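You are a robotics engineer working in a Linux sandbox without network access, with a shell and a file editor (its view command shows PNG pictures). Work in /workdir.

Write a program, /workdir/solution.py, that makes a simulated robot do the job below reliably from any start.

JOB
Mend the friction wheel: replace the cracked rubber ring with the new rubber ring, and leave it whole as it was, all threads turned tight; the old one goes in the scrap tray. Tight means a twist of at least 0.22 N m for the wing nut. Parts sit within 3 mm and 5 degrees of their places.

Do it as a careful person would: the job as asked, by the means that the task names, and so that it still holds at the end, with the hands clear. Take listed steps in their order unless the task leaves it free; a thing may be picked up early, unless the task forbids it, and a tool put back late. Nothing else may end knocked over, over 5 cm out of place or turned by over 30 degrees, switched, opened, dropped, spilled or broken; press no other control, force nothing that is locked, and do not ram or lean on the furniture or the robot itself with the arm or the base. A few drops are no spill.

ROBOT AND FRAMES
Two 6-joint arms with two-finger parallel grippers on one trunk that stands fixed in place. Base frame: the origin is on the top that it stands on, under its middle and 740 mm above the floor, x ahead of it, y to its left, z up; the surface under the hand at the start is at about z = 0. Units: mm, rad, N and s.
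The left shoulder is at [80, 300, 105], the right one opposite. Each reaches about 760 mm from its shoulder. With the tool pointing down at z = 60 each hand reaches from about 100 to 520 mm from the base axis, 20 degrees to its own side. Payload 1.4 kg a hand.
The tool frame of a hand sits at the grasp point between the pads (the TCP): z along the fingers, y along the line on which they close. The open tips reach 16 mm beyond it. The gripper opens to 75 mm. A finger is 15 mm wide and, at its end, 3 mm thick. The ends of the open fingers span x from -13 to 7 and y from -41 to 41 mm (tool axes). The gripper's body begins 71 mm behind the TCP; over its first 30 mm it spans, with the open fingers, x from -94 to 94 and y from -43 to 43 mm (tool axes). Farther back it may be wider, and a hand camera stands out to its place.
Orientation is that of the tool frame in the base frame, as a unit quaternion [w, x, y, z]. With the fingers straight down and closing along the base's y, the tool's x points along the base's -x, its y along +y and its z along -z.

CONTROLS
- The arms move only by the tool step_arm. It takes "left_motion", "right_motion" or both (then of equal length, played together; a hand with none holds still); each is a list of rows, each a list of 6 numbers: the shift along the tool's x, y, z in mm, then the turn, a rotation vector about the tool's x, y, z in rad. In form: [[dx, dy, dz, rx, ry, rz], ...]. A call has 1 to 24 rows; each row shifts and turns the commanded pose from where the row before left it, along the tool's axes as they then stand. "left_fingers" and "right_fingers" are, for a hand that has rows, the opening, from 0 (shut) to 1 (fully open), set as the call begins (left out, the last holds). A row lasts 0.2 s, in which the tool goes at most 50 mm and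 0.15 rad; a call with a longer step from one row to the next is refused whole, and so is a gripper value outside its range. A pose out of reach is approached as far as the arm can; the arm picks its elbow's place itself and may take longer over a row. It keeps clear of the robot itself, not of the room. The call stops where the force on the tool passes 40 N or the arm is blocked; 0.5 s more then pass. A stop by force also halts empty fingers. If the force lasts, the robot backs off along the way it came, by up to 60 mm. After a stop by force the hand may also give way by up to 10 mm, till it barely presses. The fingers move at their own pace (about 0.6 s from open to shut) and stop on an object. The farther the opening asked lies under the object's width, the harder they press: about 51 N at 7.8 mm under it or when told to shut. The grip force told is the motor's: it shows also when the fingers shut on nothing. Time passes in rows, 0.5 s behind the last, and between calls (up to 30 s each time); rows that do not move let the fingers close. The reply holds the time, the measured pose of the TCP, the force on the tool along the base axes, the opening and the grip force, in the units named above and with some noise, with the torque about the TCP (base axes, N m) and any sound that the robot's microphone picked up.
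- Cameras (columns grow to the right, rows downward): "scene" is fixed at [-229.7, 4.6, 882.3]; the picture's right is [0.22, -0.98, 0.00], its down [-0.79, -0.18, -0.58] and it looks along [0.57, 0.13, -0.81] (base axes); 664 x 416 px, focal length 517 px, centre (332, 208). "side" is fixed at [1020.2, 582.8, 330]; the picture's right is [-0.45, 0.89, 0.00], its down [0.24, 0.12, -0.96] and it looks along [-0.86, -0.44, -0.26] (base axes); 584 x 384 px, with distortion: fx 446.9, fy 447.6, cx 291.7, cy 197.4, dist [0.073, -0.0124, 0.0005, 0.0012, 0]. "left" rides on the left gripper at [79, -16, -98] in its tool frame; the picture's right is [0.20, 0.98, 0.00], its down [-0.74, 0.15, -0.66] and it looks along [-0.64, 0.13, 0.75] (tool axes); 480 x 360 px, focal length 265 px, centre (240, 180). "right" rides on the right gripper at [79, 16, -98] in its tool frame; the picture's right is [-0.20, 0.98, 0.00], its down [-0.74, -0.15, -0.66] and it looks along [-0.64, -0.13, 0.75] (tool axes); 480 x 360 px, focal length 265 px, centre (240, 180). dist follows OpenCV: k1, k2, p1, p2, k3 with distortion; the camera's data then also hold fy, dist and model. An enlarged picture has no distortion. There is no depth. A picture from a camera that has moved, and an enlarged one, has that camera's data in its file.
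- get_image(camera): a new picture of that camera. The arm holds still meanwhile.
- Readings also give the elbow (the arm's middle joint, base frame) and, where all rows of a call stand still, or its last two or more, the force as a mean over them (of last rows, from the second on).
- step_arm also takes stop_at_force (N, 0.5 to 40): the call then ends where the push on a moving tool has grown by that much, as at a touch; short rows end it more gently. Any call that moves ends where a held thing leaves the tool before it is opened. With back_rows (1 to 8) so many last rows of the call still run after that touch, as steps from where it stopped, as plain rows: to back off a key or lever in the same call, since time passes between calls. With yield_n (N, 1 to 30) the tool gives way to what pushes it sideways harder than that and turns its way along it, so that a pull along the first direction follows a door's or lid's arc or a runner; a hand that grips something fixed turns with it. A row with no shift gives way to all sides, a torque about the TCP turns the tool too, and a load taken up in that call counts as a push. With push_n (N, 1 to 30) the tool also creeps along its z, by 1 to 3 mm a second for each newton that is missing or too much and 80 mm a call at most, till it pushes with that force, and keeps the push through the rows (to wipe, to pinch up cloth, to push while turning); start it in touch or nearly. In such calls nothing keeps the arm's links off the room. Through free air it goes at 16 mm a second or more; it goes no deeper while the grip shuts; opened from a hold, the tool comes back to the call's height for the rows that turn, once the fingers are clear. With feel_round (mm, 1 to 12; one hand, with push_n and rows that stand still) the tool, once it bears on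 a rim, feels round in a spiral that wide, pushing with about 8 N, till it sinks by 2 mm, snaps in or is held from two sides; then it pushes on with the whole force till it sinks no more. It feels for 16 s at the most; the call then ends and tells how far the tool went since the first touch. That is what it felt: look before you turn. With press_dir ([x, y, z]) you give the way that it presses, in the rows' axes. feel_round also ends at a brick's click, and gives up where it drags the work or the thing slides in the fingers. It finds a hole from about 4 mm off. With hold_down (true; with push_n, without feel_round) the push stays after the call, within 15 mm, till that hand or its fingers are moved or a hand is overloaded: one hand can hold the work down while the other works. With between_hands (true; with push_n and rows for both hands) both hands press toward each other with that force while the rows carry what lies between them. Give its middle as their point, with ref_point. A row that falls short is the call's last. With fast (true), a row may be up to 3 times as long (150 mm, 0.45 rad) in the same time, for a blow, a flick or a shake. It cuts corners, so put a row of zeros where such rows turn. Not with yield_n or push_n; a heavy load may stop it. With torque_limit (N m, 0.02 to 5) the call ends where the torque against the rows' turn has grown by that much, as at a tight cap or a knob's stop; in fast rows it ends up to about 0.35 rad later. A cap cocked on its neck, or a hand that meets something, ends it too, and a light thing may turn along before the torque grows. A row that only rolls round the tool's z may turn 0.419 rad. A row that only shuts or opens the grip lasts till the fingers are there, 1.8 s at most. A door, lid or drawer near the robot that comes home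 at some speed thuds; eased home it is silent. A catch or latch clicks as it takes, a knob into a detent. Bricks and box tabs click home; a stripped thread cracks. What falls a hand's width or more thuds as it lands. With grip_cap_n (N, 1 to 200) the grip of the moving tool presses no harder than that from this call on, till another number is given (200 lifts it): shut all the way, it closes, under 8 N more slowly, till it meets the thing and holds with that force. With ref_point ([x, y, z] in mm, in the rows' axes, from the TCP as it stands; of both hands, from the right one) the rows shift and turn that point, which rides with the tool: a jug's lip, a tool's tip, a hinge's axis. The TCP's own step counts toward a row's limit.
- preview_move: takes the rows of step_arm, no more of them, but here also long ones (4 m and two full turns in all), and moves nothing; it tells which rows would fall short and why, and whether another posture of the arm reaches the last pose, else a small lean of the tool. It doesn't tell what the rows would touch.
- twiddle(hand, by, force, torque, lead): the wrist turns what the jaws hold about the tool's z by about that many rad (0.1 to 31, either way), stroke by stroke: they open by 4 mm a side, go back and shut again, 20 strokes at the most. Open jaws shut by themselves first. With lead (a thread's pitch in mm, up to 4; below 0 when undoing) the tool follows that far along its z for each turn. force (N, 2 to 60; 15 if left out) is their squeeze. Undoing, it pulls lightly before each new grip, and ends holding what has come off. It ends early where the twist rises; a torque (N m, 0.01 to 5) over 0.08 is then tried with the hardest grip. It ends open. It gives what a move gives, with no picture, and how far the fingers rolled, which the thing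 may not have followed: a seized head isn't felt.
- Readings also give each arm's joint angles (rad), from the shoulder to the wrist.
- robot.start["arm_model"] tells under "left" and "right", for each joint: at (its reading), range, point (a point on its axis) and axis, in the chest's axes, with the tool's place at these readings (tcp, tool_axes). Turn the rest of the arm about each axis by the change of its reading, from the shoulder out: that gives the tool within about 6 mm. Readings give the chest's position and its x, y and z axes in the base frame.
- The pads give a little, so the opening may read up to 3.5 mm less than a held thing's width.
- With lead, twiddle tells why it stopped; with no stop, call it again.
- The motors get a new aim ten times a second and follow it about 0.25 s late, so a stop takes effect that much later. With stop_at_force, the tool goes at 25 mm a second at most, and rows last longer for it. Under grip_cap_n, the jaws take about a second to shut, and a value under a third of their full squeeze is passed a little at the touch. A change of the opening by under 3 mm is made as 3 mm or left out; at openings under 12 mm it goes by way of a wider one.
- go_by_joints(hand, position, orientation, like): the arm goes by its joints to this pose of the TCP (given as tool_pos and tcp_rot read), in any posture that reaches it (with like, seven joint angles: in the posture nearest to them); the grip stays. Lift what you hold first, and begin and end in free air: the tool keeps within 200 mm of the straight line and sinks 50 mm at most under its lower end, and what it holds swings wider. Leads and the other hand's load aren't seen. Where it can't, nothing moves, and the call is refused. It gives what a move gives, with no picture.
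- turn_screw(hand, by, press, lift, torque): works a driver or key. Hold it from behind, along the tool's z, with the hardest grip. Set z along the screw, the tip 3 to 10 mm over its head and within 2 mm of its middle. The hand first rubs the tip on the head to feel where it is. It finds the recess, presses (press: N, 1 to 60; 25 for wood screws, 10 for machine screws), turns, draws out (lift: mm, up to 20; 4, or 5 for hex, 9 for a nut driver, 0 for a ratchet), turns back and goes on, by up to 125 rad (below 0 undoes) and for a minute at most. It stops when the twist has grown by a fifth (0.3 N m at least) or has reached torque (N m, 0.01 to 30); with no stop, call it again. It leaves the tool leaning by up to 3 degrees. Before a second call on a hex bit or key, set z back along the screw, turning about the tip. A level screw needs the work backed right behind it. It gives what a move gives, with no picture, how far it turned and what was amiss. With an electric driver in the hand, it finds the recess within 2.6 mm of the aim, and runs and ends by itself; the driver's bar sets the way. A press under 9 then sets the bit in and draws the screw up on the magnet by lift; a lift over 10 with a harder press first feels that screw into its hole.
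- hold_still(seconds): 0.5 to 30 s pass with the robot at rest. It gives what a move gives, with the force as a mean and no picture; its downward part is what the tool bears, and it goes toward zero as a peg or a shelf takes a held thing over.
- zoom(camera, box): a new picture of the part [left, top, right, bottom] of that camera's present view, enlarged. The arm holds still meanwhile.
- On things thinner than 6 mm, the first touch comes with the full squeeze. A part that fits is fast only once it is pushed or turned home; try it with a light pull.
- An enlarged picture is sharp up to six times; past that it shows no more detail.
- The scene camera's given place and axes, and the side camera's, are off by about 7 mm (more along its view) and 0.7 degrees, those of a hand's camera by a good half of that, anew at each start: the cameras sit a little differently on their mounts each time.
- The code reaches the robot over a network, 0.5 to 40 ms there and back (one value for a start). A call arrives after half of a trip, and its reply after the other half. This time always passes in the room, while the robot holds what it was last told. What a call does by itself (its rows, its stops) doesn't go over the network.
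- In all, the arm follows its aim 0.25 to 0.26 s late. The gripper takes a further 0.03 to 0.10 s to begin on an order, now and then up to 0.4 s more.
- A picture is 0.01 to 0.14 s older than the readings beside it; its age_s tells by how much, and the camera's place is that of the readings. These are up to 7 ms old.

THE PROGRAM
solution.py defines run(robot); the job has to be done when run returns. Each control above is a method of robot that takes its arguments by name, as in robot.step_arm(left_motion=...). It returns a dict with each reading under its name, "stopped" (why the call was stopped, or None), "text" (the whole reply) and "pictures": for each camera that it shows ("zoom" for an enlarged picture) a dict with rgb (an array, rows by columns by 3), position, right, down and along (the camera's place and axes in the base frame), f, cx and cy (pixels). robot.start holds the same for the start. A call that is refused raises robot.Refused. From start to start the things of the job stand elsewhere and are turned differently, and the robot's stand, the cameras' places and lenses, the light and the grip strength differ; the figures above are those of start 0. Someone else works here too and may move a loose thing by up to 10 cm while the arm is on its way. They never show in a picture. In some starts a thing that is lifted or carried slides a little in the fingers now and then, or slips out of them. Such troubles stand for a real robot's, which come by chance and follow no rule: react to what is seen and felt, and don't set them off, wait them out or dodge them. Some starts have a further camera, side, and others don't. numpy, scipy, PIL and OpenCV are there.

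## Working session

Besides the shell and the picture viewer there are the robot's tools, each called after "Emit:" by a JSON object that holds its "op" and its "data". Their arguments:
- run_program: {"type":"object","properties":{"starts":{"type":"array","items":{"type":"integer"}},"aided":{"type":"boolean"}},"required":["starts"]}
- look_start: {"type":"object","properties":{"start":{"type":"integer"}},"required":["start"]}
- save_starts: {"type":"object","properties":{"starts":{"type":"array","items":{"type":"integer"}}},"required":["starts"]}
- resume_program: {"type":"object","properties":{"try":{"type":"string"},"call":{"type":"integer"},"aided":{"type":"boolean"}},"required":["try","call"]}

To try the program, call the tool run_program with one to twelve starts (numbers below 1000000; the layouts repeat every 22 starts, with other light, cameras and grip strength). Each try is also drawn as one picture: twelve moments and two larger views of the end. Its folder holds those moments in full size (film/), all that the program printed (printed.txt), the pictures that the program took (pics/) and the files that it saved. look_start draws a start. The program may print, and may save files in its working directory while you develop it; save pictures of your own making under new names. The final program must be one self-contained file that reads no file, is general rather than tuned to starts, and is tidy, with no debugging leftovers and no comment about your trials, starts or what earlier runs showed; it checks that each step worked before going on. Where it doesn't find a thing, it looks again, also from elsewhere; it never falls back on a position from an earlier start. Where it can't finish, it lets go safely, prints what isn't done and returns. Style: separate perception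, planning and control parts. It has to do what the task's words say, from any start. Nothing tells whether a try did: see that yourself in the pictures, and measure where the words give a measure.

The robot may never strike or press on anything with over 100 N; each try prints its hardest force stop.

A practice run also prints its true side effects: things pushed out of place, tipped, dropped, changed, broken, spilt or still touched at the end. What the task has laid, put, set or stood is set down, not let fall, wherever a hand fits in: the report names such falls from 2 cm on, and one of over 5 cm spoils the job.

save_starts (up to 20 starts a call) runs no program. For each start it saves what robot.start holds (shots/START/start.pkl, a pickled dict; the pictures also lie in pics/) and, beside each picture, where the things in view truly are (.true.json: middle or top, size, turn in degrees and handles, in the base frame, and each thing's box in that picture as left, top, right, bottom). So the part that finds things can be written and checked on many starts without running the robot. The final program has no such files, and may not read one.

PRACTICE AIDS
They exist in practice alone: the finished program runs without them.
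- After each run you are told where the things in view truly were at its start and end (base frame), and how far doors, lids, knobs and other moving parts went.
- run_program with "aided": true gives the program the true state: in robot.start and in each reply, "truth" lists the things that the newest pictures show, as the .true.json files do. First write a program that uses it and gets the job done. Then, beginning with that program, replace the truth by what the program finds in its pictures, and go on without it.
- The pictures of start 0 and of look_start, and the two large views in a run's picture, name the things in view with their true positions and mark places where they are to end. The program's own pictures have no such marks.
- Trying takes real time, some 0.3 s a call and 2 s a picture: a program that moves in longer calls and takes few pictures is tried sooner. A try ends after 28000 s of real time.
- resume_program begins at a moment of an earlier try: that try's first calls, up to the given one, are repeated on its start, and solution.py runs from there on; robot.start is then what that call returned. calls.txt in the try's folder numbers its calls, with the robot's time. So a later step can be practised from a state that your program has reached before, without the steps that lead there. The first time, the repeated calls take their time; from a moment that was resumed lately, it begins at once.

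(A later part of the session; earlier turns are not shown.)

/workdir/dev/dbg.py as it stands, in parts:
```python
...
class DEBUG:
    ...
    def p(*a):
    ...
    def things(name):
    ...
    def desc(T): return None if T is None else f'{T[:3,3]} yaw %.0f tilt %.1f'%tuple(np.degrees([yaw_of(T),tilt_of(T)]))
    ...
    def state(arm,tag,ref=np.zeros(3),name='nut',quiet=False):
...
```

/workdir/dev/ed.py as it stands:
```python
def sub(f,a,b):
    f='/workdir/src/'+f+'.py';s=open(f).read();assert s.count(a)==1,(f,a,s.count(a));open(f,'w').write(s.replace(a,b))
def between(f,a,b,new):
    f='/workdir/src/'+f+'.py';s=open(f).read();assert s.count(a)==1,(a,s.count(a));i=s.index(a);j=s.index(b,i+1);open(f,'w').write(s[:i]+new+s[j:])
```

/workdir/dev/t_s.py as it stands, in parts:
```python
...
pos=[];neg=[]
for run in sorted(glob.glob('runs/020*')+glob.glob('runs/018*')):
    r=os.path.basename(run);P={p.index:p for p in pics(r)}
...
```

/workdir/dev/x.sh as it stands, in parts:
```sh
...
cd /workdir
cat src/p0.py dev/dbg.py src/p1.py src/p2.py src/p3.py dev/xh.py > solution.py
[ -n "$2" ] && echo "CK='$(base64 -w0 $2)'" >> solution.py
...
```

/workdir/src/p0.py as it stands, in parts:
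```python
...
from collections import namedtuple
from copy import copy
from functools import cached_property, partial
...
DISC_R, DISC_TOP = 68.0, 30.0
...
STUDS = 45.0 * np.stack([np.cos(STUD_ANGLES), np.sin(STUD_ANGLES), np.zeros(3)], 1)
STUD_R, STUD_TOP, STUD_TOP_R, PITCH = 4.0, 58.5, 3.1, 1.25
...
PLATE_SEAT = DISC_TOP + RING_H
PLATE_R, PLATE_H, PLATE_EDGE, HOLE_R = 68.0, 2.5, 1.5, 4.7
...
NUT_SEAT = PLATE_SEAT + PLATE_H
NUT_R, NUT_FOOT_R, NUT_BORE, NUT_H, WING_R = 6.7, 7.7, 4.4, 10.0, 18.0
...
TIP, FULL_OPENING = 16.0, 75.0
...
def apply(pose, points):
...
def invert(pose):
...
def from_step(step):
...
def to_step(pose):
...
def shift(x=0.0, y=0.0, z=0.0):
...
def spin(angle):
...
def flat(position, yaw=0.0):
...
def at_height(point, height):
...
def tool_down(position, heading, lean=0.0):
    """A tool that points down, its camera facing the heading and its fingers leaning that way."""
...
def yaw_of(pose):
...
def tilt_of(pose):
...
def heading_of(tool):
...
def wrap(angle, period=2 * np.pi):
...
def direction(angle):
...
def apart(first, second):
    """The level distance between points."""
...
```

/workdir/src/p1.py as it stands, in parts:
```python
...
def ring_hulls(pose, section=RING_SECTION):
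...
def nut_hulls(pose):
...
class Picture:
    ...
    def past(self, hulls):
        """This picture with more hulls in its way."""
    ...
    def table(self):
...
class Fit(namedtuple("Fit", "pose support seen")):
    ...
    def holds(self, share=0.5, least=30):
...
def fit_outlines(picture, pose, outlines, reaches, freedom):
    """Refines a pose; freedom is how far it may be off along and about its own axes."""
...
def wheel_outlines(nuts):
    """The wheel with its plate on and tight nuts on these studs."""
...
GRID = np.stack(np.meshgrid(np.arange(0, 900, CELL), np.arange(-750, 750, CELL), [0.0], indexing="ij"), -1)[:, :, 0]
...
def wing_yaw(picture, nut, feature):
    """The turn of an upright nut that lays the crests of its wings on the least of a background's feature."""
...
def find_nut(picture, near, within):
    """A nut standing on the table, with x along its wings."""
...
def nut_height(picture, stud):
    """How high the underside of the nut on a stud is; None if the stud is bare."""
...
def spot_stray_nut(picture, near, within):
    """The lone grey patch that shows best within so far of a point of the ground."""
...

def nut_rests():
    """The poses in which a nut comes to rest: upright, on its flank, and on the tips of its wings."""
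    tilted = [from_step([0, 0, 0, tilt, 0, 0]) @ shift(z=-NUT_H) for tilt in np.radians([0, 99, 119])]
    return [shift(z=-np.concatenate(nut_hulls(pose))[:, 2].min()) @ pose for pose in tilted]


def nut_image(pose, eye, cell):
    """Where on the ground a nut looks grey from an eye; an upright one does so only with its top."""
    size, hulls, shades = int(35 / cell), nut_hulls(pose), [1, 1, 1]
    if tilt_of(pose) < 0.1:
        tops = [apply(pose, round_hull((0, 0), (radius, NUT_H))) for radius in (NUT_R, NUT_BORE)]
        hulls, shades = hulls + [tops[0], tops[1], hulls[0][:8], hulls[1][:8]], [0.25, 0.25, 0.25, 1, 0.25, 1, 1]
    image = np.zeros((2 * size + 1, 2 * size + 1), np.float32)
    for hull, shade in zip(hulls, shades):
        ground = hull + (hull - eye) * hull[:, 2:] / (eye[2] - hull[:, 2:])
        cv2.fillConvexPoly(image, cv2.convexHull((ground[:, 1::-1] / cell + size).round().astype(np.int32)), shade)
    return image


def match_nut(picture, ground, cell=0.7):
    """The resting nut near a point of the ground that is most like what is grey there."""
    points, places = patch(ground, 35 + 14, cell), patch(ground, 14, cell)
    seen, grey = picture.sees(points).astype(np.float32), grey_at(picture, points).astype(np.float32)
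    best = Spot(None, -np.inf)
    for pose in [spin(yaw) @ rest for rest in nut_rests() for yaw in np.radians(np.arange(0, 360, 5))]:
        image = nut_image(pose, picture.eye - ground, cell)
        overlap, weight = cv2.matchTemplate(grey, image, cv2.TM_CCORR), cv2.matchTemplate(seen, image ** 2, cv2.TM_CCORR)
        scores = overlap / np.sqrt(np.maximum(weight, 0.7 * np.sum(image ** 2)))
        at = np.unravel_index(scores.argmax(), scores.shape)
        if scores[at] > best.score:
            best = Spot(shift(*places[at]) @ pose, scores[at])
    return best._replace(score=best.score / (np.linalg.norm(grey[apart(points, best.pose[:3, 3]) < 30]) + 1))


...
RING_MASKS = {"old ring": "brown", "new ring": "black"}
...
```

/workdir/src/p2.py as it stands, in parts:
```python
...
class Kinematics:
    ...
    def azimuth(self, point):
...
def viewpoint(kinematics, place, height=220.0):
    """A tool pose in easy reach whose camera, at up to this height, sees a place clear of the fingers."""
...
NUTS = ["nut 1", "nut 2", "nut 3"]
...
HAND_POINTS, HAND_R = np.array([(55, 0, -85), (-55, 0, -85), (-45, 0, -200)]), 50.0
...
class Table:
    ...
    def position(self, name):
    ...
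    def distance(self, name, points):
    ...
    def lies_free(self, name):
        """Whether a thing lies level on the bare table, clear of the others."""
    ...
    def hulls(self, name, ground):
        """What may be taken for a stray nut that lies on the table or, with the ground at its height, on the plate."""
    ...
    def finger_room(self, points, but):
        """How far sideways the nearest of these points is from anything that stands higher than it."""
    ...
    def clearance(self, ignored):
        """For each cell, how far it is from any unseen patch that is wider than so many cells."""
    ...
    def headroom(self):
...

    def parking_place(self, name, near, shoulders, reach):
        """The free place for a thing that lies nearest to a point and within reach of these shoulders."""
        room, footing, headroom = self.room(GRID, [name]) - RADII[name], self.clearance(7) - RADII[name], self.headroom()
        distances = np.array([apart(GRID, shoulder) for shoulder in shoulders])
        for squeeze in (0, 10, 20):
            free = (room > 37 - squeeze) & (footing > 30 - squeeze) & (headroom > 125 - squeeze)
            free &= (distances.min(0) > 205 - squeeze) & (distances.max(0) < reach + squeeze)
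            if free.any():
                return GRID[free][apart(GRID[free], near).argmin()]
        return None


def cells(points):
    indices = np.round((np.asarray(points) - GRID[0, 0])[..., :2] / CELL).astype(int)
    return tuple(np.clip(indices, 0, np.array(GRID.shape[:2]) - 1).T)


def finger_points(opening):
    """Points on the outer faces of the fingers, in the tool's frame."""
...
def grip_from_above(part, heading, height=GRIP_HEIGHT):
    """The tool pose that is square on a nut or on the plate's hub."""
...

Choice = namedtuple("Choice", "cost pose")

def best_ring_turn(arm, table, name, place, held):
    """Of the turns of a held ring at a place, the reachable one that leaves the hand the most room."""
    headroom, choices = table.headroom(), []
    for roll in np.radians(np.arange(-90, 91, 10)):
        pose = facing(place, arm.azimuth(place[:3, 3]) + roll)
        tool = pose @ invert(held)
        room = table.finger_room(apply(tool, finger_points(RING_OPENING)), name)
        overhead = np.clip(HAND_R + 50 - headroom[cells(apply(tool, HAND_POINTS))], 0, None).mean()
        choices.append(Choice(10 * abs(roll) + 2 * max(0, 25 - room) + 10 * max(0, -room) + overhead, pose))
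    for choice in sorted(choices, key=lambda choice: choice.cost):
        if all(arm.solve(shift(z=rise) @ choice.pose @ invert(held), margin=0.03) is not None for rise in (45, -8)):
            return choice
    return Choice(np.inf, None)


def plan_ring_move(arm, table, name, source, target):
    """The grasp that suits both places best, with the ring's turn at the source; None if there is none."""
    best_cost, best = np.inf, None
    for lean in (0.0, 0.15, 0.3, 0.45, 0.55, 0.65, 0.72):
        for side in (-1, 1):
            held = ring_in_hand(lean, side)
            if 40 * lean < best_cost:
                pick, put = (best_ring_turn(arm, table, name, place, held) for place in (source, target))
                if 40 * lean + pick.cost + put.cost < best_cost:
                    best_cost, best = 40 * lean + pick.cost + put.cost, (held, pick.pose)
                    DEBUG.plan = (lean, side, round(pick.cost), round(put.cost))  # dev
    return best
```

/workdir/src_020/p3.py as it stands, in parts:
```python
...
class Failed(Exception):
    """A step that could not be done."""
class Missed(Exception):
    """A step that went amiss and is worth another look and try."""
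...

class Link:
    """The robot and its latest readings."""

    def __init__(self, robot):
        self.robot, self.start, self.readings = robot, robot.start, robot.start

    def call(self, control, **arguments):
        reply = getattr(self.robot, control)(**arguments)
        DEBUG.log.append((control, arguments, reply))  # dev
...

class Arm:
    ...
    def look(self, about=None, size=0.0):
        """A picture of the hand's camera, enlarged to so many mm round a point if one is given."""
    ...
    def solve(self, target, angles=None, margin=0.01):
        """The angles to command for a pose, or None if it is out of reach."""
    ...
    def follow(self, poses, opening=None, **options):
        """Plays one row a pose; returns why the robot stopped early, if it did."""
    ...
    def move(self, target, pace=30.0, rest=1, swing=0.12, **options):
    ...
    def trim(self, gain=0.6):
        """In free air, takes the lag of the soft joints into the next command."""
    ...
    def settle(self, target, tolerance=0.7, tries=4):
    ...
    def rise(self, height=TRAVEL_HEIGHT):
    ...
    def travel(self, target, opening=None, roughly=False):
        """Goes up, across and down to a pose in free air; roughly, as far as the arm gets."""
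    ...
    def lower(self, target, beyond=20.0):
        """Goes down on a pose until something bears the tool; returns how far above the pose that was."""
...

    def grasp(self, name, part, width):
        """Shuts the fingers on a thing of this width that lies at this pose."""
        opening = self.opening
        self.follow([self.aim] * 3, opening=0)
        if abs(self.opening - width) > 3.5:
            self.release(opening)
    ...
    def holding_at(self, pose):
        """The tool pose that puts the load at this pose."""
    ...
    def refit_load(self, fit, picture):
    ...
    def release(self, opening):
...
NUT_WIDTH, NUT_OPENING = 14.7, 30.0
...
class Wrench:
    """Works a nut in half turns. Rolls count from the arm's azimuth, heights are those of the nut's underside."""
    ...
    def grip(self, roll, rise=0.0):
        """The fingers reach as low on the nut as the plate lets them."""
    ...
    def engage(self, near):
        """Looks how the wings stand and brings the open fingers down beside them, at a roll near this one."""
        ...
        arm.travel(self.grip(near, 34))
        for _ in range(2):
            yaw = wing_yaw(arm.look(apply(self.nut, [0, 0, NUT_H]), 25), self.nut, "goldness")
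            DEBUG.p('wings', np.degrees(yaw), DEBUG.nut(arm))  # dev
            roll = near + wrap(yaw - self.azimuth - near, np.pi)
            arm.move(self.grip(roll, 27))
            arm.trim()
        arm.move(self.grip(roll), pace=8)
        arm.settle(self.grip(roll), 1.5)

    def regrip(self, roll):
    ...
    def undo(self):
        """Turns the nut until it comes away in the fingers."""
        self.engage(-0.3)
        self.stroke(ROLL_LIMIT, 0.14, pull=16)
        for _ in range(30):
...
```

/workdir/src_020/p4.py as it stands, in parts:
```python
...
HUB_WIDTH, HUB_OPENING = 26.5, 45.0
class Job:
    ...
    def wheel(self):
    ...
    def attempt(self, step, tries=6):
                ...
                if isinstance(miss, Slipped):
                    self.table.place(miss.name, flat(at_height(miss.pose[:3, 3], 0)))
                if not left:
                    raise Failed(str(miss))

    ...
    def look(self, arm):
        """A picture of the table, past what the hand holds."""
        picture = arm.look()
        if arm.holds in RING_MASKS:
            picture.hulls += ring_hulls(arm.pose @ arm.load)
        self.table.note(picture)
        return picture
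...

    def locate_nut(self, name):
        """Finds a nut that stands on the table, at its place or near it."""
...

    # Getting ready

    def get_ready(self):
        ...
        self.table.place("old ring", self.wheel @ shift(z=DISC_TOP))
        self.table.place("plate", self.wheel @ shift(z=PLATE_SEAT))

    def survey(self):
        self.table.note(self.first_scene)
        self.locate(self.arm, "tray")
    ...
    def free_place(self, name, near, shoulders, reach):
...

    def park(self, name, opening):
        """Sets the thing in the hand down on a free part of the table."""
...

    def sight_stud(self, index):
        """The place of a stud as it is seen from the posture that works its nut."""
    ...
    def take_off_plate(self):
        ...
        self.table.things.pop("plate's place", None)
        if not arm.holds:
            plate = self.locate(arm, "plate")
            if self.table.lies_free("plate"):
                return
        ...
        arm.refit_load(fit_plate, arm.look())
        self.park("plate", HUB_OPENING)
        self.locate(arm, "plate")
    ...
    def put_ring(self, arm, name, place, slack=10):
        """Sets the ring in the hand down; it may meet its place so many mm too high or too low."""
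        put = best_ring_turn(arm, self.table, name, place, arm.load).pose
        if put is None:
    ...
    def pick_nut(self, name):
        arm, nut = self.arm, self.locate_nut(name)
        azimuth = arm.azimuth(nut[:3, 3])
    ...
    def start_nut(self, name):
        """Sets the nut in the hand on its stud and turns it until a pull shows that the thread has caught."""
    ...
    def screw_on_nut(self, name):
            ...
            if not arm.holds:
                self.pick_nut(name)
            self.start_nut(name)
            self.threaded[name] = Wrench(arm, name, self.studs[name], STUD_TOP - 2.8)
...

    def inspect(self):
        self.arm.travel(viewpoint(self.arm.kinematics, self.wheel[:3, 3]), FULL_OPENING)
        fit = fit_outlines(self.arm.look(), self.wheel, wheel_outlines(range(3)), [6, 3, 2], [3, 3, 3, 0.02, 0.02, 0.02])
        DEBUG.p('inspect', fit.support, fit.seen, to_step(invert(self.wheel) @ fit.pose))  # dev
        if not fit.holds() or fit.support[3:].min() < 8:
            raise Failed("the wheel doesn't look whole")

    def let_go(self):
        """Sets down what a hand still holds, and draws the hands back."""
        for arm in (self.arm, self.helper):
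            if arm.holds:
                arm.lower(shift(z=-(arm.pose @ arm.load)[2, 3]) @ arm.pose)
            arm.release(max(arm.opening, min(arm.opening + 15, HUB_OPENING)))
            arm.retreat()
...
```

```bash
cd /workdir; sed -i "s/+glob.glob('runs\/018\*')//" dev/t_s.py; python dev/t_s.py
```

```text
020_start0 [ 0.4  2.1  0.4 -0.2 -1.2 -1.7  1.8 -0.9 -0.5 -0.4 -0.6  2.1] 0.42
020_start10 [-0.9 -0.9  0.3 -1.5  1.1  0.1 -0.5 -0.3  0.1  0.1  0.2 -1. ] 0.43
020_start11 [ 0.7  0.9  0.6 -0.8  1.9 -0.9  0.2  0.7 -1.9  0.6  1.1 -1. ] 0.41
020_start13 [-0.4 -0.1  1.1 -0.8  1.5  2.5  1.5  0.7  1.3  0.5  1.9  1.6] 0.43
020_start15 [ 1.1 -0.9  1.3  0.   0.2  1.8  0.5 -1.8 -1.2 -1.1  1.7  1.7] 0.43
020_start16 [ 1.4  0.9  1.3  0.6  0.5 -0.1  0.8  0.8  0.7  1.5 -0.1 -0.1] 0.44
020_start19 [ 1.2 -0.9  1.6  2.9  0.8 -0.2] 0.42
020_start2 [-0.3 -0.7  0.8  0.2 -1.2 -1.6  1.  -0.9 -1.1  0.2  0.7 -1.8] 0.44
020_start21 [ 0.3 -1.   1.2 -0.4  1.5 -0.8  0.6  1.8  1.2  1.3  0.3  2.8] 0.43
020_start5 [-1.5 -1.   2.1  1.9  1.2 -0.8 -2.2 -1.2  1.5  2.2 -2.8 -0.9] 0.45
020_start7 [ 1.6  0.1  0.5 -1.4  0.3 -1.2  0.7 -1.2 -0.3  1.6 -0.4 -0.7] 0.45
020_start8 [ 1.2  1.2 -0.9  1.4  2.1 -0.6  2.7  0.3 -1.   2.1  0.8  1.2] 0.43
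```

```bash
cd /workdir; python - <<'E'
exec(open('/workdir/dev/ed.py').read())
between('p1','def nut_rests():','def nut_image(','''def grounded(nut):
    """A nut's pose, moved up or down till it touches the table."""
    return shift(z=-np.concatenate(nut_hulls(nut))[:, 2].min()) @ nut


# A nut comes to rest upright, on its flank, or on the tips of its wings.
NUT_RESTS = [grounded(from_step([0, 0, 0, tilt, 0, 0]) @ shift(z=-NUT_H)) for tilt in np.radians([0, 99, 119])]


''')
sub('p1','for rest in nut_rests() for','for rest in NUT_RESTS for')
sub('p2','''    return tuple(np.clip(indices, 0, np.array(GRID.shape[:2]) - 1).T)''','''    return tuple(np.moveaxis(np.clip(indices, 0, np.array(GRID.shape[:2]) - 1), -1, 0))''')
sub('p2','''    def parking_place(''','''    def corridor_room(self, name, points, headings):
        """The room beside a hand that leans in low, from these headings, on a thing at these points."""
        corridor = points + np.multiply.outer([0, 50, 100, 150], direction(headings))
        return np.minimum(self.room(corridor, [name, "plate's place"]), self.clearance(7)[cells(corridor)] + 15).min(0)

    def parking_place(''')
s=open('src/p2.py').read()
s+='''

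# A fallen nut is taken by the tips of its wings with a leaning hand; half a roll of that hand then stands it up.
RIGHTING_LEAN, RIGHTING_ROLL = 0.75, np.radians(105)
WING_TIPS, BOSS = np.array([0, 0, 15.7]), np.array([0, 0, 8.0])
NutGrip = namedtuple("NutGrip", "tool opening")


def ground_under(nut):
    return NUT_SEAT if nut[2, 3] > DISC_TOP else 0.0


def righting_grip(nut):
    tool = tool_down(at_height(apply(nut, WING_TIPS), ground_under(nut)), yaw_of(nut) - np.pi / 2, -RIGHTING_LEAN)
    return NutGrip(tool @ shift(7, 0, 2 - TIP), 50.0)


def can_right(arm, table, name, nut):
    tool = righting_grip(nut).tool
    return (all(arm.solve(shift(z=rise) @ tool @ spin(roll)) is not None for rise in (-5, 90) for roll in (0, np.pi))
            and table.corridor_room(name, nut[:3, 3], heading_of(tool)) > 35)


def plan_nut_grips(arm, table, name):
    """The grips on a stray nut, with the fingertips on its ground, the best first."""
    nut, choices = table.things[name], []
    fallen = tilt_of(nut) > 1
    for quarter in range(4):
        middle, opening = ((BOSS, 32.0), (WING_TIPS, 48.0))[quarter % 2]
        tool = tool_down(at_height(apply(nut, middle), ground_under(nut) + TIP), yaw_of(nut) + quarter * np.pi / 2)
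        roll = abs(wrap(heading_of(tool) - arm.azimuth(nut[:3, 3])))
        room = table.finger_room(apply(tool, finger_points(opening)), name)
        if roll < RIGHTING_ROLL:
            choices.append(Choice(roll + 3 * (quarter % 2 != fallen) - min(room, 5), NutGrip(tool, opening)))
    grips = [choice.plan for choice in sorted(choices, key=lambda choice: choice.cost)]
    return [righting_grip(nut)] + grips if fallen and can_right(arm, table, name, nut) else grips


def plan_righting_place(arm, table, name):
    """Where and how to lay the fallen nut in the hand so that there is room to stand it up."""
    points, choices = GRID[np.abs(apart(GRID, arm.kinematics.shoulder) - 290) < 80], []
    lying = tool_down(np.zeros(3), 0.0) @ arm.load
    for side in (-1, 1):
        headings = arm.azimuth(points.T) + side * RIGHTING_ROLL
        costs = apart(points, arm.position) - 10 * np.minimum(table.corridor_room(name, points, headings), 70)
        best = costs.argmin()
        pose = grounded(flat(points[best], headings[best] + np.pi / 2 - yaw_of(lying)) @ shift(*-lying[:3, 3]) @ lying)
        choices.append(Choice(costs[best] + 1000 * (arm.solve(arm.holding_at(pose)) is None), pose))
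    return min(choices, key=lambda choice: choice.cost).plan
'''
s=s.replace('Choice = namedtuple("Choice", "cost pose")','Choice = namedtuple("Choice", "cost plan")').replace('choice.pose','choice.plan').replace('pick.pose','pick.plan')
open('src/p2.py','w').write(s)
sub('p4','best_ring_turn(arm, self.table, name, place, arm.load).pose','best_ring_turn(arm, self.table, name, place, arm.load).plan')

# control
sub('p3','''class Link:''','''class Gone(Slipped):
    """A nut is no longer on its stud."""


class Link:''')
sub('p3','''    def grasp(self, name, part, width):
        """Shuts the fingers on a thing of this width that lies at this pose."""''','''    def grasp(self, name, part, width, slack=3.5):
        """Shuts the fingers on a thing of about this width that lies at this pose."""''')
sub('p3','if abs(self.opening - width) > 3.5:','if abs(self.opening - width) > slack:')
sub('p3','''        for _ in range(2):
            yaw = wing_yaw(arm.look(apply(self.nut, [0, 0, NUT_H]), 25), self.nut, "goldness")
''','''        heights = []
        for _ in range(2):
            picture = arm.look(apply(self.nut, [0, 0, NUT_H]), 25)
            heights.append(nut_height(picture, self.stud))
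            if heights[-1] is not None:
                self.height = np.clip(self.height, heights[-1] - self.stud[2] - 4, heights[-1] - self.stud[2] + 4)
            yaw = wing_yaw(picture, self.nut, "goldness")
''')
sub('p3','''            DEBUG.p('wings', np.degrees(yaw), DEBUG.nut(arm))''','''            DEBUG.p('wings', np.degrees(yaw), heights[-1], DEBUG.nut(arm))''')
sub('p3','''            arm.trim()
        arm.move(self.grip(roll), pace=8)''','''            arm.trim()
        if not any(heights):
            raise Gone(self.name, self.nut)
        arm.move(self.grip(roll), pace=8)''')
sub('p3','''        self.engage(-0.3)
''','''        self.engage(-0.3)
''')

# job
sub('p0','from copy import copy','from contextlib import suppress\nfrom copy import copy')
sub('p4','''                    self.table.place(miss.name, flat(at_height(miss.pose[:3, 3], 0)))
''','''                    self.table.place(miss.name, flat(at_height(miss.pose[:3, 3], 0)))
                    self.threaded.pop(miss.name, None)
''')
sub('p4','''        picture = arm.look()
        if arm.holds in RING_MASKS:
            picture.hulls += ring_hulls(arm.pose @ arm.load)
''','''        picture = arm.look().past(ring_hulls(arm.pose @ arm.load) if arm.holds in RING_MASKS else [])
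''')
between('p4','    def locate_nut(','    # Getting ready','''    def look_at_nut(self, name, ground, size=35.0):
        """An enlarged picture of a point of the ground, past what else might be taken for this nut."""
        return self.arm.look(ground + [0, 0, NUT_H], size).past(self.table.hulls(name, ground[2]))

    def locate_nut(self, name):
        """Finds a loose nut: from close by if it should stand on the free table, else by a search."""
        arm, place = self.arm, self.table.position(name)
        for roll in (0.0, 1.2) if self.table.lies_free(name) else ():
            arm.travel(grip_from_above(flat(place), arm.azimuth(place) + roll, 55), NUT_OPENING)
            nut = find_nut(self.look_at_nut(name, place), place, 20)
            DEBUG.p('locate', name, DEBUG.desc(nut), DEBUG.nut(arm))  # dev
            if nut is not None:
                return nut
        return self.search_nut(name)

    def search_nut(self, name):
        """Looks over the wheel and the table, in widening rounds, for a nut that may lie in any way."""
        arm, last = self.arm, at_height(self.table.position(name), 0)
        rounds = [radius * direction(arm.azimuth(last) + angle) for radius in (110, 230) for angle in np.arange(6) * np.pi / 3]
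        for aim in last + np.array([np.zeros(3)] + rounds):
            arm.travel(viewpoint(arm.kinematics, aim), FULL_OPENING, roughly=True)
            picture = self.look(arm)
            for ground, within in ((aim, 140), (at_height(self.wheel[:3, 3], NUT_SEAT), PLATE_R)):
                spot = spot_stray_nut(picture.past(self.table.hulls(name, ground[2])), ground, within)
                if spot.score > 0.2:
                    match = match_nut(self.look_at_nut(name, spot.pose[:3, 3], 45), spot.pose[:3, 3])
                    DEBUG.p('search', name, '%.2f %.2f' % (spot.score, match.score), DEBUG.desc(match.pose), DEBUG.things('wing nut'))  # dev
                    if match.score > 0.62:
                        return match.pose
        raise Failed(f"{name} is nowhere to be seen")

''')
sub('p4','''        self.table.place("plate", self.wheel @ shift(z=PLATE_SEAT))
''','''        self.table.place("plate", self.wheel @ shift(z=PLATE_SEAT))
        for name, stud in zip(NUTS, STUDS):
            self.table.place(name, self.wheel @ shift(*at_height(stud, NUT_SEAT)))
''')
between('p4','    def park(','    def sight_stud(','''    def set_down(self, name, pose):
        arm = self.arm
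        self.table.place(name, pose)
        arm.travel(shift(z=18) @ arm.holding_at(pose))
        gap = arm.lower(arm.holding_at(pose))
        DEBUG.state(arm, 'set down %s gap %.1f' % (name, gap), name=name)  # dev
        if abs(gap) > 10:
            self.table.low &= self.table.distance(name, GRID) > 0
            raise Missed(f"the {name} didn't come to rest on the table")
        self.table.place(name, flat(at_height(pose[:3, 3], gap), yaw_of(pose)))
        arm.release(arm.opening + 16)

    def park(self, name):
        """Sets the thing in the hand down on a free part of the table."""
        arm = self.arm
        held = arm.pose @ arm.load
        place = self.free_place(name, held[:3, 3], [arm.kinematics.shoulder], 370)
        self.set_down(name, flat(place, yaw_of(held) + arm.azimuth(place) - heading_of(arm.pose)))

    # Loose nuts

    def stand_nut(self, name):
        """Brings a loose nut to stand on a free part of the table, wherever and however it lies."""
        arm, stud = self.arm, self.studs[name]
        if not arm.holds and apart(self.table.position(name), stud) < 25:
            with suppress(Gone):
                Wrench(arm, name, stud, STUD_TOP - 2).undo()
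        for _ in range(6):
            if arm.holds:
                self.put_nut_down(name)
            self.table.place(name, self.locate_nut(name))
            if self.table.lies_free(name):
                return self.table.things[name]
            self.take_stray_nut(name)
        raise Missed(f"{name} doesn't come to stand")

    def take_stray_nut(self, name):
        arm, nut = self.arm, self.table.things[name]
        ground = at_height(apply(nut, BOSS), ground_under(nut))
        for tool, opening in plan_nut_grips(arm, self.table, name):
            arm.travel(shift(z=30) @ tool, opening)
            match = match_nut(self.look_at_nut(name, ground), ground)
            error = shift(*at_height(apply(match.pose, BOSS) - ground, 0) * (match.score > 0.62))
            arm.settle(shift(z=20) @ error @ tool, 1.0)
            gap = arm.lower(error @ tool)
            DEBUG.state(arm, 'stray %.2f %s gap %.1f' % (match.score, error[:2, 3], gap), name=name)  # dev
            if abs(gap) < 5:
                arm.release(opening)
                arm.grasp(name, shift(z=gap) @ error @ nut, 23, 14.5)
                arm.rise()
                DEBUG.state(arm, 'stray up', name=name)  # dev
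                return
        raise Missed(f"the fingers don't get at {name}")

    def put_nut_down(self, name):
        """Sets the nut in the hand down upright if the grip allows that, else so that it can be stood up next."""
        arm, place = self.arm, self.table.things[name]
        askew = np.pi - tilt_of(arm.load)
        if askew < 0.5:
            self.park(name)
        elif askew < np.pi / 2:
            self.set_down(name, grounded(righting_grip(place).tool @ spin(np.pi) @ arm.load))
        else:
            self.set_down(name, plan_righting_place(arm, self.table, name))

    # Taking the wheel apart

    def take_off_nut(self, name):
        arm = self.arm
        if name not in self.studs:
            self.studs[name] = self.sight_stud(NUTS.index(name))
            self.threaded[name] = Wrench(arm, name, self.studs[name], NUT_SEAT)
        if name in self.threaded:
            self.threaded[name].undo()
            DEBUG.state(arm, 'off at %.1f' % self.threaded[name].height, name=name)  # dev
            del self.threaded[name]
            arm.rise()
            arm.refit_load(fit_held_nut, arm.look(apply(arm.pose, [0, 0, 12]), 20))
        self.stand_nut(name)

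''')
sub('p4','self.park("plate", HUB_OPENING)','self.park("plate")')
sub('p4','arm, nut = self.arm, self.locate_nut(name)','arm, nut = self.arm, self.stand_nut(name)')
sub('p4','''            if not arm.holds:
                self.pick_nut(name)
            self.start_nut(name)''','''            self.pick_nut(name)
            self.start_nut(name)''')
between('p4','    def inspect(','    def let_go(','''    def inspect(self):
        """Looks whether the plate and all three nuts are in their places."""
        arm, unseen = self.arm, np.ones(3, bool)
        for aside in (0, 45, -45):
            arm.travel(shift(*aside * direction(arm.azimuth(self.wheel[:3, 3]) + np.pi / 2)) @ viewpoint(arm.kinematics, self.wheel[:3, 3]), FULL_OPENING)
            fit = fit_outlines(arm.look(), self.wheel, wheel_outlines(range(3)), [6, 3, 2], [3, 3, 3, 0.02, 0.02, 0.02])
            DEBUG.p('inspect', fit.support, fit.seen, to_step(invert(self.wheel) @ fit.pose))  # dev
            unseen &= ~(fit.holds() & (fit.support[3:] >= 10))
            if not unseen.any():
                return
        raise Failed("the wheel doesn't look whole")

''')
E
grep -h inspect runs/020*/out.txt; grep -h "plate gap\|park plate" runs/020*/out.txt | head -5
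```

```text
[598 1096s] inspect [129  48  33  26  11  17] [132  48  48  32  13  32] [-0.9 -1.2 -0.6 -0.   0.   0. ]
[536 1031s] inspect [131  48  29  25  18  26] [134  48  48  32  32  32] [ 0.1  0.2  0.3 -0.   0.  -0. ]
[552 1030s] inspect [132  32  35  21  10  17] [135  48  48  32  20  32] [-0.7 -0.4 -0.4 -0.   0.  -0. ]
[539 1037s] inspect [130  48  34  31  14  23] [134  48  48  32  15  32] [-1.1 -1.4 -1.2 -0.   0.   0. ]
[557 1061s] inspect [132  48  40  29  14  19] [133  48  48  32  20  32] [ 0.8 -0.2 -0.  -0.   0.   0. ]
[553 1058s] inspect [129  48  26  23  21  24] [132  48  48  32  29  32] [-0.2 -0.2 -0.7 -0.   0.  -0. ]
[552 1082s] inspect [135  48  22  23   3  19] [139  48  48  32  10  32] [ 0.3  1.2  0.1 -0.   0.   0. ]
[561 1041s] inspect [129  46  34  21  20  23] [134  48  48  32  32  32] [ 0.1  1.   0.  -0.  -0.   0. ]
[545 1022s] inspect [134  48  32  25  21  23] [136  48  48  32  32  32] [-0.3  2.1 -0.1  0.   0.  -0. ]
[552 1030s] inspect [132  48  40  25  15  26] [134  48  48  32  24  32] [-0.2  1.7  0.2  0.   0.  -0. ]
[546 1035s] inspect [126  37  32  29  20  22] [134  48  48  32  32  32] [ 0.4 -1.5 -0.6 -0.   0.   0. ]
[248 502s] park plate gap -2.9  o 26.6 F [-1.8 -1.7  6.7] T 0.08 p [255.  235.3  18.2] h -0 [([262, 248, 10], -114.0, 0)]
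[350 609s] plate gap 0.1  o 26.6 F [ 1.9 -1.6  2.6] T 0.05 p [328.7  77.7  66.3] h 1 [([333, 92, 56], -135.0, 0)]
[207 458s] park plate gap -1.3  o 26.0 F [2.1 1.8 8.6] T -0.02 p [260.6 345.   19.5] h -0 [([260, 345, 10], -111.0, 0)]
[304 568s] plate gap 0.7  o 26.0 F [1.3 0.4 1.7] T 0.02 p [403.8 234.5  68. ] h -0 [([403, 234, 56], -135.0, 0)]
[210 441s] park plate gap 1.5  o 24.8 F [2.2 0.  2.7] T 0.03 p [159.5 100.4  22.6] h -0 [([161, 101, 11], -175.0, 1)]
```

```bash
cd /workdir; python - <<'E'
exec(open('/workdir/dev/ed.py').read())
sub('p4','''            arm.travel(shift(z=30) @ tool, opening)''','''            arm.travel(shift(z=56) @ tool, opening)''')
sub('p4','''            arm.settle(shift(z=20) @ error @ tool, 1.0)
''','''            arm.settle(shift(z=52) @ error @ tool, 1.0)
''')
sub('p4','elif askew < np.pi / 2:','elif askew < 1.45:')
sub('p4','''            arm.travel(viewpoint(arm.kinematics, aim), FULL_OPENING, roughly=True)
            picture = self.look(arm)
''','''            view = viewpoint(arm.kinematics, aim)
            if self.table.headroom()[cells(view[:3, 3])] < HAND_R:
                continue
            arm.travel(view, FULL_OPENING, roughly=True)
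            picture = self.look(arm)
''')
E
cat > dev/xn.py <<'E'
_put=Job.put_nut_down
_dropped=set()
def _drop(job,name):
    arm=job.arm
    if name in _dropped: return _put(job,name)
    _dropped.add(name);k=NUTS.index(name);c=job.wheel[:3,3]
    rng=np.random.default_rng(int(abs(arm.offsets.sum())*1e6)+k)
    roll=rng.uniform(-1.3,1.3);lean=0
    if k==0: p=job.table.parking_place(name,c,[arm.kinematics.shoulder],370);lean=0.75
    if k==1: p=c+rng.uniform(82,95)*direction(rng.uniform(0,6.28))
    if k==2: p=c+rng.uniform(20,62)*direction(rng.uniform(0,6.28));lean=rng.choice([0,0.5])
    t=tool_down(at_height(p,70 if k==0 else 100),arm.azimuth(p)+roll)@from_step([0,0,0,-lean*np.sign(roll),0,0])
    arm.travel(t);arm.holds=None;arm.follow([arm.aim]*4,26);arm.holds=name
    DEBUG.p('DROP',k,p)
    arm.follow([arm.aim]*3,0)
Job.put_nut_down=_drop
E
python dev/b.py stop="take off the clamp" patch=dev/xn.py
```

```text
(no output)
```

Emit:
{"op": "run_program", "data": {"starts": [24,27,29,34], "aided": true}}

```text
start 24: the program ran to its end; ended at 481 s after 313 calls; force stops 0; side effects: none; picture: runs/022_start24/film.png
truly, at the start (base frame, mm): new rubber ring middle [147.0, -128.0, 8.0], turned -113.0 degrees; clamp plate middle [297.0, 127.0, 56.0], turned -135.0 degrees; wing nut middle [265.0, 95.0, 59.0], turned -135.0 degrees; wing nut middle [340.0, 116.0, 59.0], turned -135.0 degrees; wing nut middle [285.0, 171.0, 59.0], turned -135.0 degrees; cracked rubber ring middle [297.0, 127.0, 38.0], turned -135.0 degrees; scrap top [492.0, 270.0, 4.0], turned -167.0 degrees; scrap tray middle [492.0, 270.0, 15.0], turned -167.0 degrees; leaflet middle [551.0, -69.0, 133.0], turned -135.0 degrees
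truly, at the end (base frame, mm): new rubber ring middle [147.0, -128.0, 8.0], turned -113.0 degrees; clamp plate middle [297.0, 127.0, 56.0], turned -135.0 degrees; wing nut middle [265.0, 95.0, 59.0], turned -135.0 degrees; wing nut middle [340.0, 116.0, 59.0], turned -135.0 degrees; wing nut middle [198.0, 156.0, 6.0], turned -25.0 degrees; cracked rubber ring middle [297.0, 127.0, 38.0], turned -135.0 degrees; scrap top [492.0, 270.0, 4.0], turned -167.0 degrees; scrap tray middle [492.0, 270.0, 15.0], turned -167.0 degrees; leaflet middle [551.0, -69.0, 133.0], turned -135.0 degrees
Stopped, as the fingers don't get at nut 1. Not done: take off nut 1; take off nut 2; take off nut 3; take off the clamp plate; lay the cracked ring in the scrap tray; seat the new ring; put the clamp plate back; screw nut 1 back on; screw nut 2 back on; screw nut 3 back on; check that nut 1 is tight; check that nut 2 is tight; check that nut 3 is tight; check the mended wheel.

start 27: the program ran to its end; ended at 2386 s after 1892 calls; force stops 0; side effects: none; picture: runs/022_start27/film.png
truly, at the start (base frame, mm): new rubber ring middle [198.0, 40.0, 8.0], turned -148.0 degrees; clamp plate middle [403.0, 233.0, 56.0], turned -135.0 degrees; wing nut middle [371.0, 202.0, 59.0], turned -135.0 degrees; wing nut middle [447.0, 222.0, 59.0], turned -135.0 degrees; wing nut middle [391.0, 277.0, 59.0], turned -135.0 degrees; cracked rubber ring middle [403.0, 233.0, 38.0], turned -135.0 degrees; scrap top [561.0, 480.0, 4.0], turned -151.0 degrees; scrap tray middle [561.0, 480.0, 15.0], turned -151.0 degrees; leaflet middle [694.0, 121.0, 133.0], turned -126.0 degrees
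truly, at the end (base frame, mm): new rubber ring middle [198.0, 40.0, 8.0], turned -148.0 degrees; clamp plate middle [403.0, 233.0, 56.0], turned -135.0 degrees; wing nut middle [371.0, 202.0, 59.0], turned -135.0 degrees; wing nut middle [447.0, 222.0, 59.0], turned -135.0 degrees; wing nut middle [253.0, 372.0, 7.0], turned -147.0 degrees; cracked rubber ring middle [403.0, 233.0, 38.0], turned -135.0 degrees; scrap top [561.0, 480.0, 4.0], turned -151.0 degrees; scrap tray middle [561.0, 480.0, 15.0], turned -151.0 degrees
Stopped, as nut 1 doesn't come to stand. Not done: take off nut 1; take off nut 2; take off nut 3; take off the clamp plate; lay the cracked ring in the scrap tray; seat the new ring; put the clamp plate back; screw nut 1 back on; screw nut 2 back on; screw nut 3 back on; check that nut 1 is tight; check that nut 2 is tight; check that nut 3 is tight; check the mended wheel.

start 29: the program ran to its end; ended at 171 s after 87 calls; force stops 0; side effects: none; picture: runs/022_start29/film.png
truly, at the start (base frame, mm): new rubber ring middle [205.0, -6.0, 8.0], turned -135.0 degrees; clamp plate middle [403.0, 163.0, 56.0], turned -135.0 degrees; wing nut middle [371.0, 131.0, 59.0], turned -135.0 degrees; wing nut middle [447.0, 151.0, 59.0], turned -135.0 degrees; wing nut middle [391.0, 206.0, 59.0], turned -135.0 degrees; cracked rubber ring middle [403.0, 163.0, 38.0], turned -135.0 degrees; scrap top [531.0, 432.0, 4.0], turned -110.0 degrees; scrap tray middle [531.0, 432.0, 15.0], turned -110.0 degrees; leaflet middle [625.0, -74.0, 133.0], turned -133.0 degrees
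truly, at the end (base frame, mm): new rubber ring middle [205.0, -6.0, 8.0], turned -135.0 degrees; clamp plate middle [403.0, 163.0, 56.0], turned -135.0 degrees; wing nut middle [371.0, 131.0, 59.0], turned -135.0 degrees; wing nut middle [447.0, 151.0, 59.0], turned -135.0 degrees; wing nut middle [391.0, 206.0, 66.0], turned -127.0 degrees; cracked rubber ring middle [403.0, 163.0, 38.0], turned -135.0 degrees; scrap top [531.0, 432.0, 4.0], turned -110.0 degrees; scrap tray middle [531.0, 432.0, 15.0], turned -110.0 degrees
Stopped, as row 21 steps farther than a row can; nothing moved. Not done: take off nut 1; take off nut 2; take off nut 3; take off the clamp plate; lay the cracked ring in the scrap tray; seat the new ring; put the clamp plate back; screw nut 1 back on; screw nut 2 back on; screw nut 3 back on; check that nut 1 is tight; check that nut 2 is tight; check that nut 3 is tight; check the mended wheel.

start 34: the program ran to its end; ended at 992 s after 683 calls; force stops 0; side effects: none; picture: runs/022_start34/film.png
truly, at the start (base frame, mm): new rubber ring middle [205.0, 28.0, 8.0], turned -14.0 degrees; clamp plate middle [403.0, 233.0, 56.0], turned -135.0 degrees; wing nut middle [371.0, 202.0, 59.0], turned -135.0 degrees; wing nut middle [447.0, 222.0, 59.0], turned -135.0 degrees; wing nut middle [391.0, 277.0, 59.0], turned -135.0 degrees; cracked rubber ring middle [403.0, 233.0, 38.0], turned -135.0 degrees; scrap top [595.0, 374.0, 4.0], turned -107.0 degrees; scrap tray middle [595.0, 374.0, 15.0], turned -107.0 degrees; leaflet middle [679.0, 77.0, 133.0], turned -132.0 degrees
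truly, at the end (base frame, mm): new rubber ring middle [205.0, 28.0, 8.0], turned -14.0 degrees; clamp plate middle [403.0, 233.0, 56.0], turned -135.0 degrees; wing nut middle [313.0, 178.0, 7.0], turned 35.0 degrees; wing nut middle [447.0, 222.0, 59.0], turned -135.0 degrees; wing nut middle [244.0, 201.0, 10.0], turned 75.0 degrees; cracked rubber ring middle [403.0, 233.0, 38.0], turned -135.0 degrees; scrap top [595.0, 374.0, 4.0], turned -107.0 degrees; scrap tray middle [595.0, 374.0, 15.0], turned -107.0 degrees
Stopped, as the fingers don't get at nut 2. Not done: take off nut 2; take off nut 3; take off the clamp plate; lay the cracked ring in the scrap tray; seat the new ring; put the clamp plate back; screw nut 1 back on; screw nut 2 back on; screw nut 3 back on; check that nut 1 is tight; check that nut 2 is tight; check that nut 3 is tight; check the mended wheel.
```

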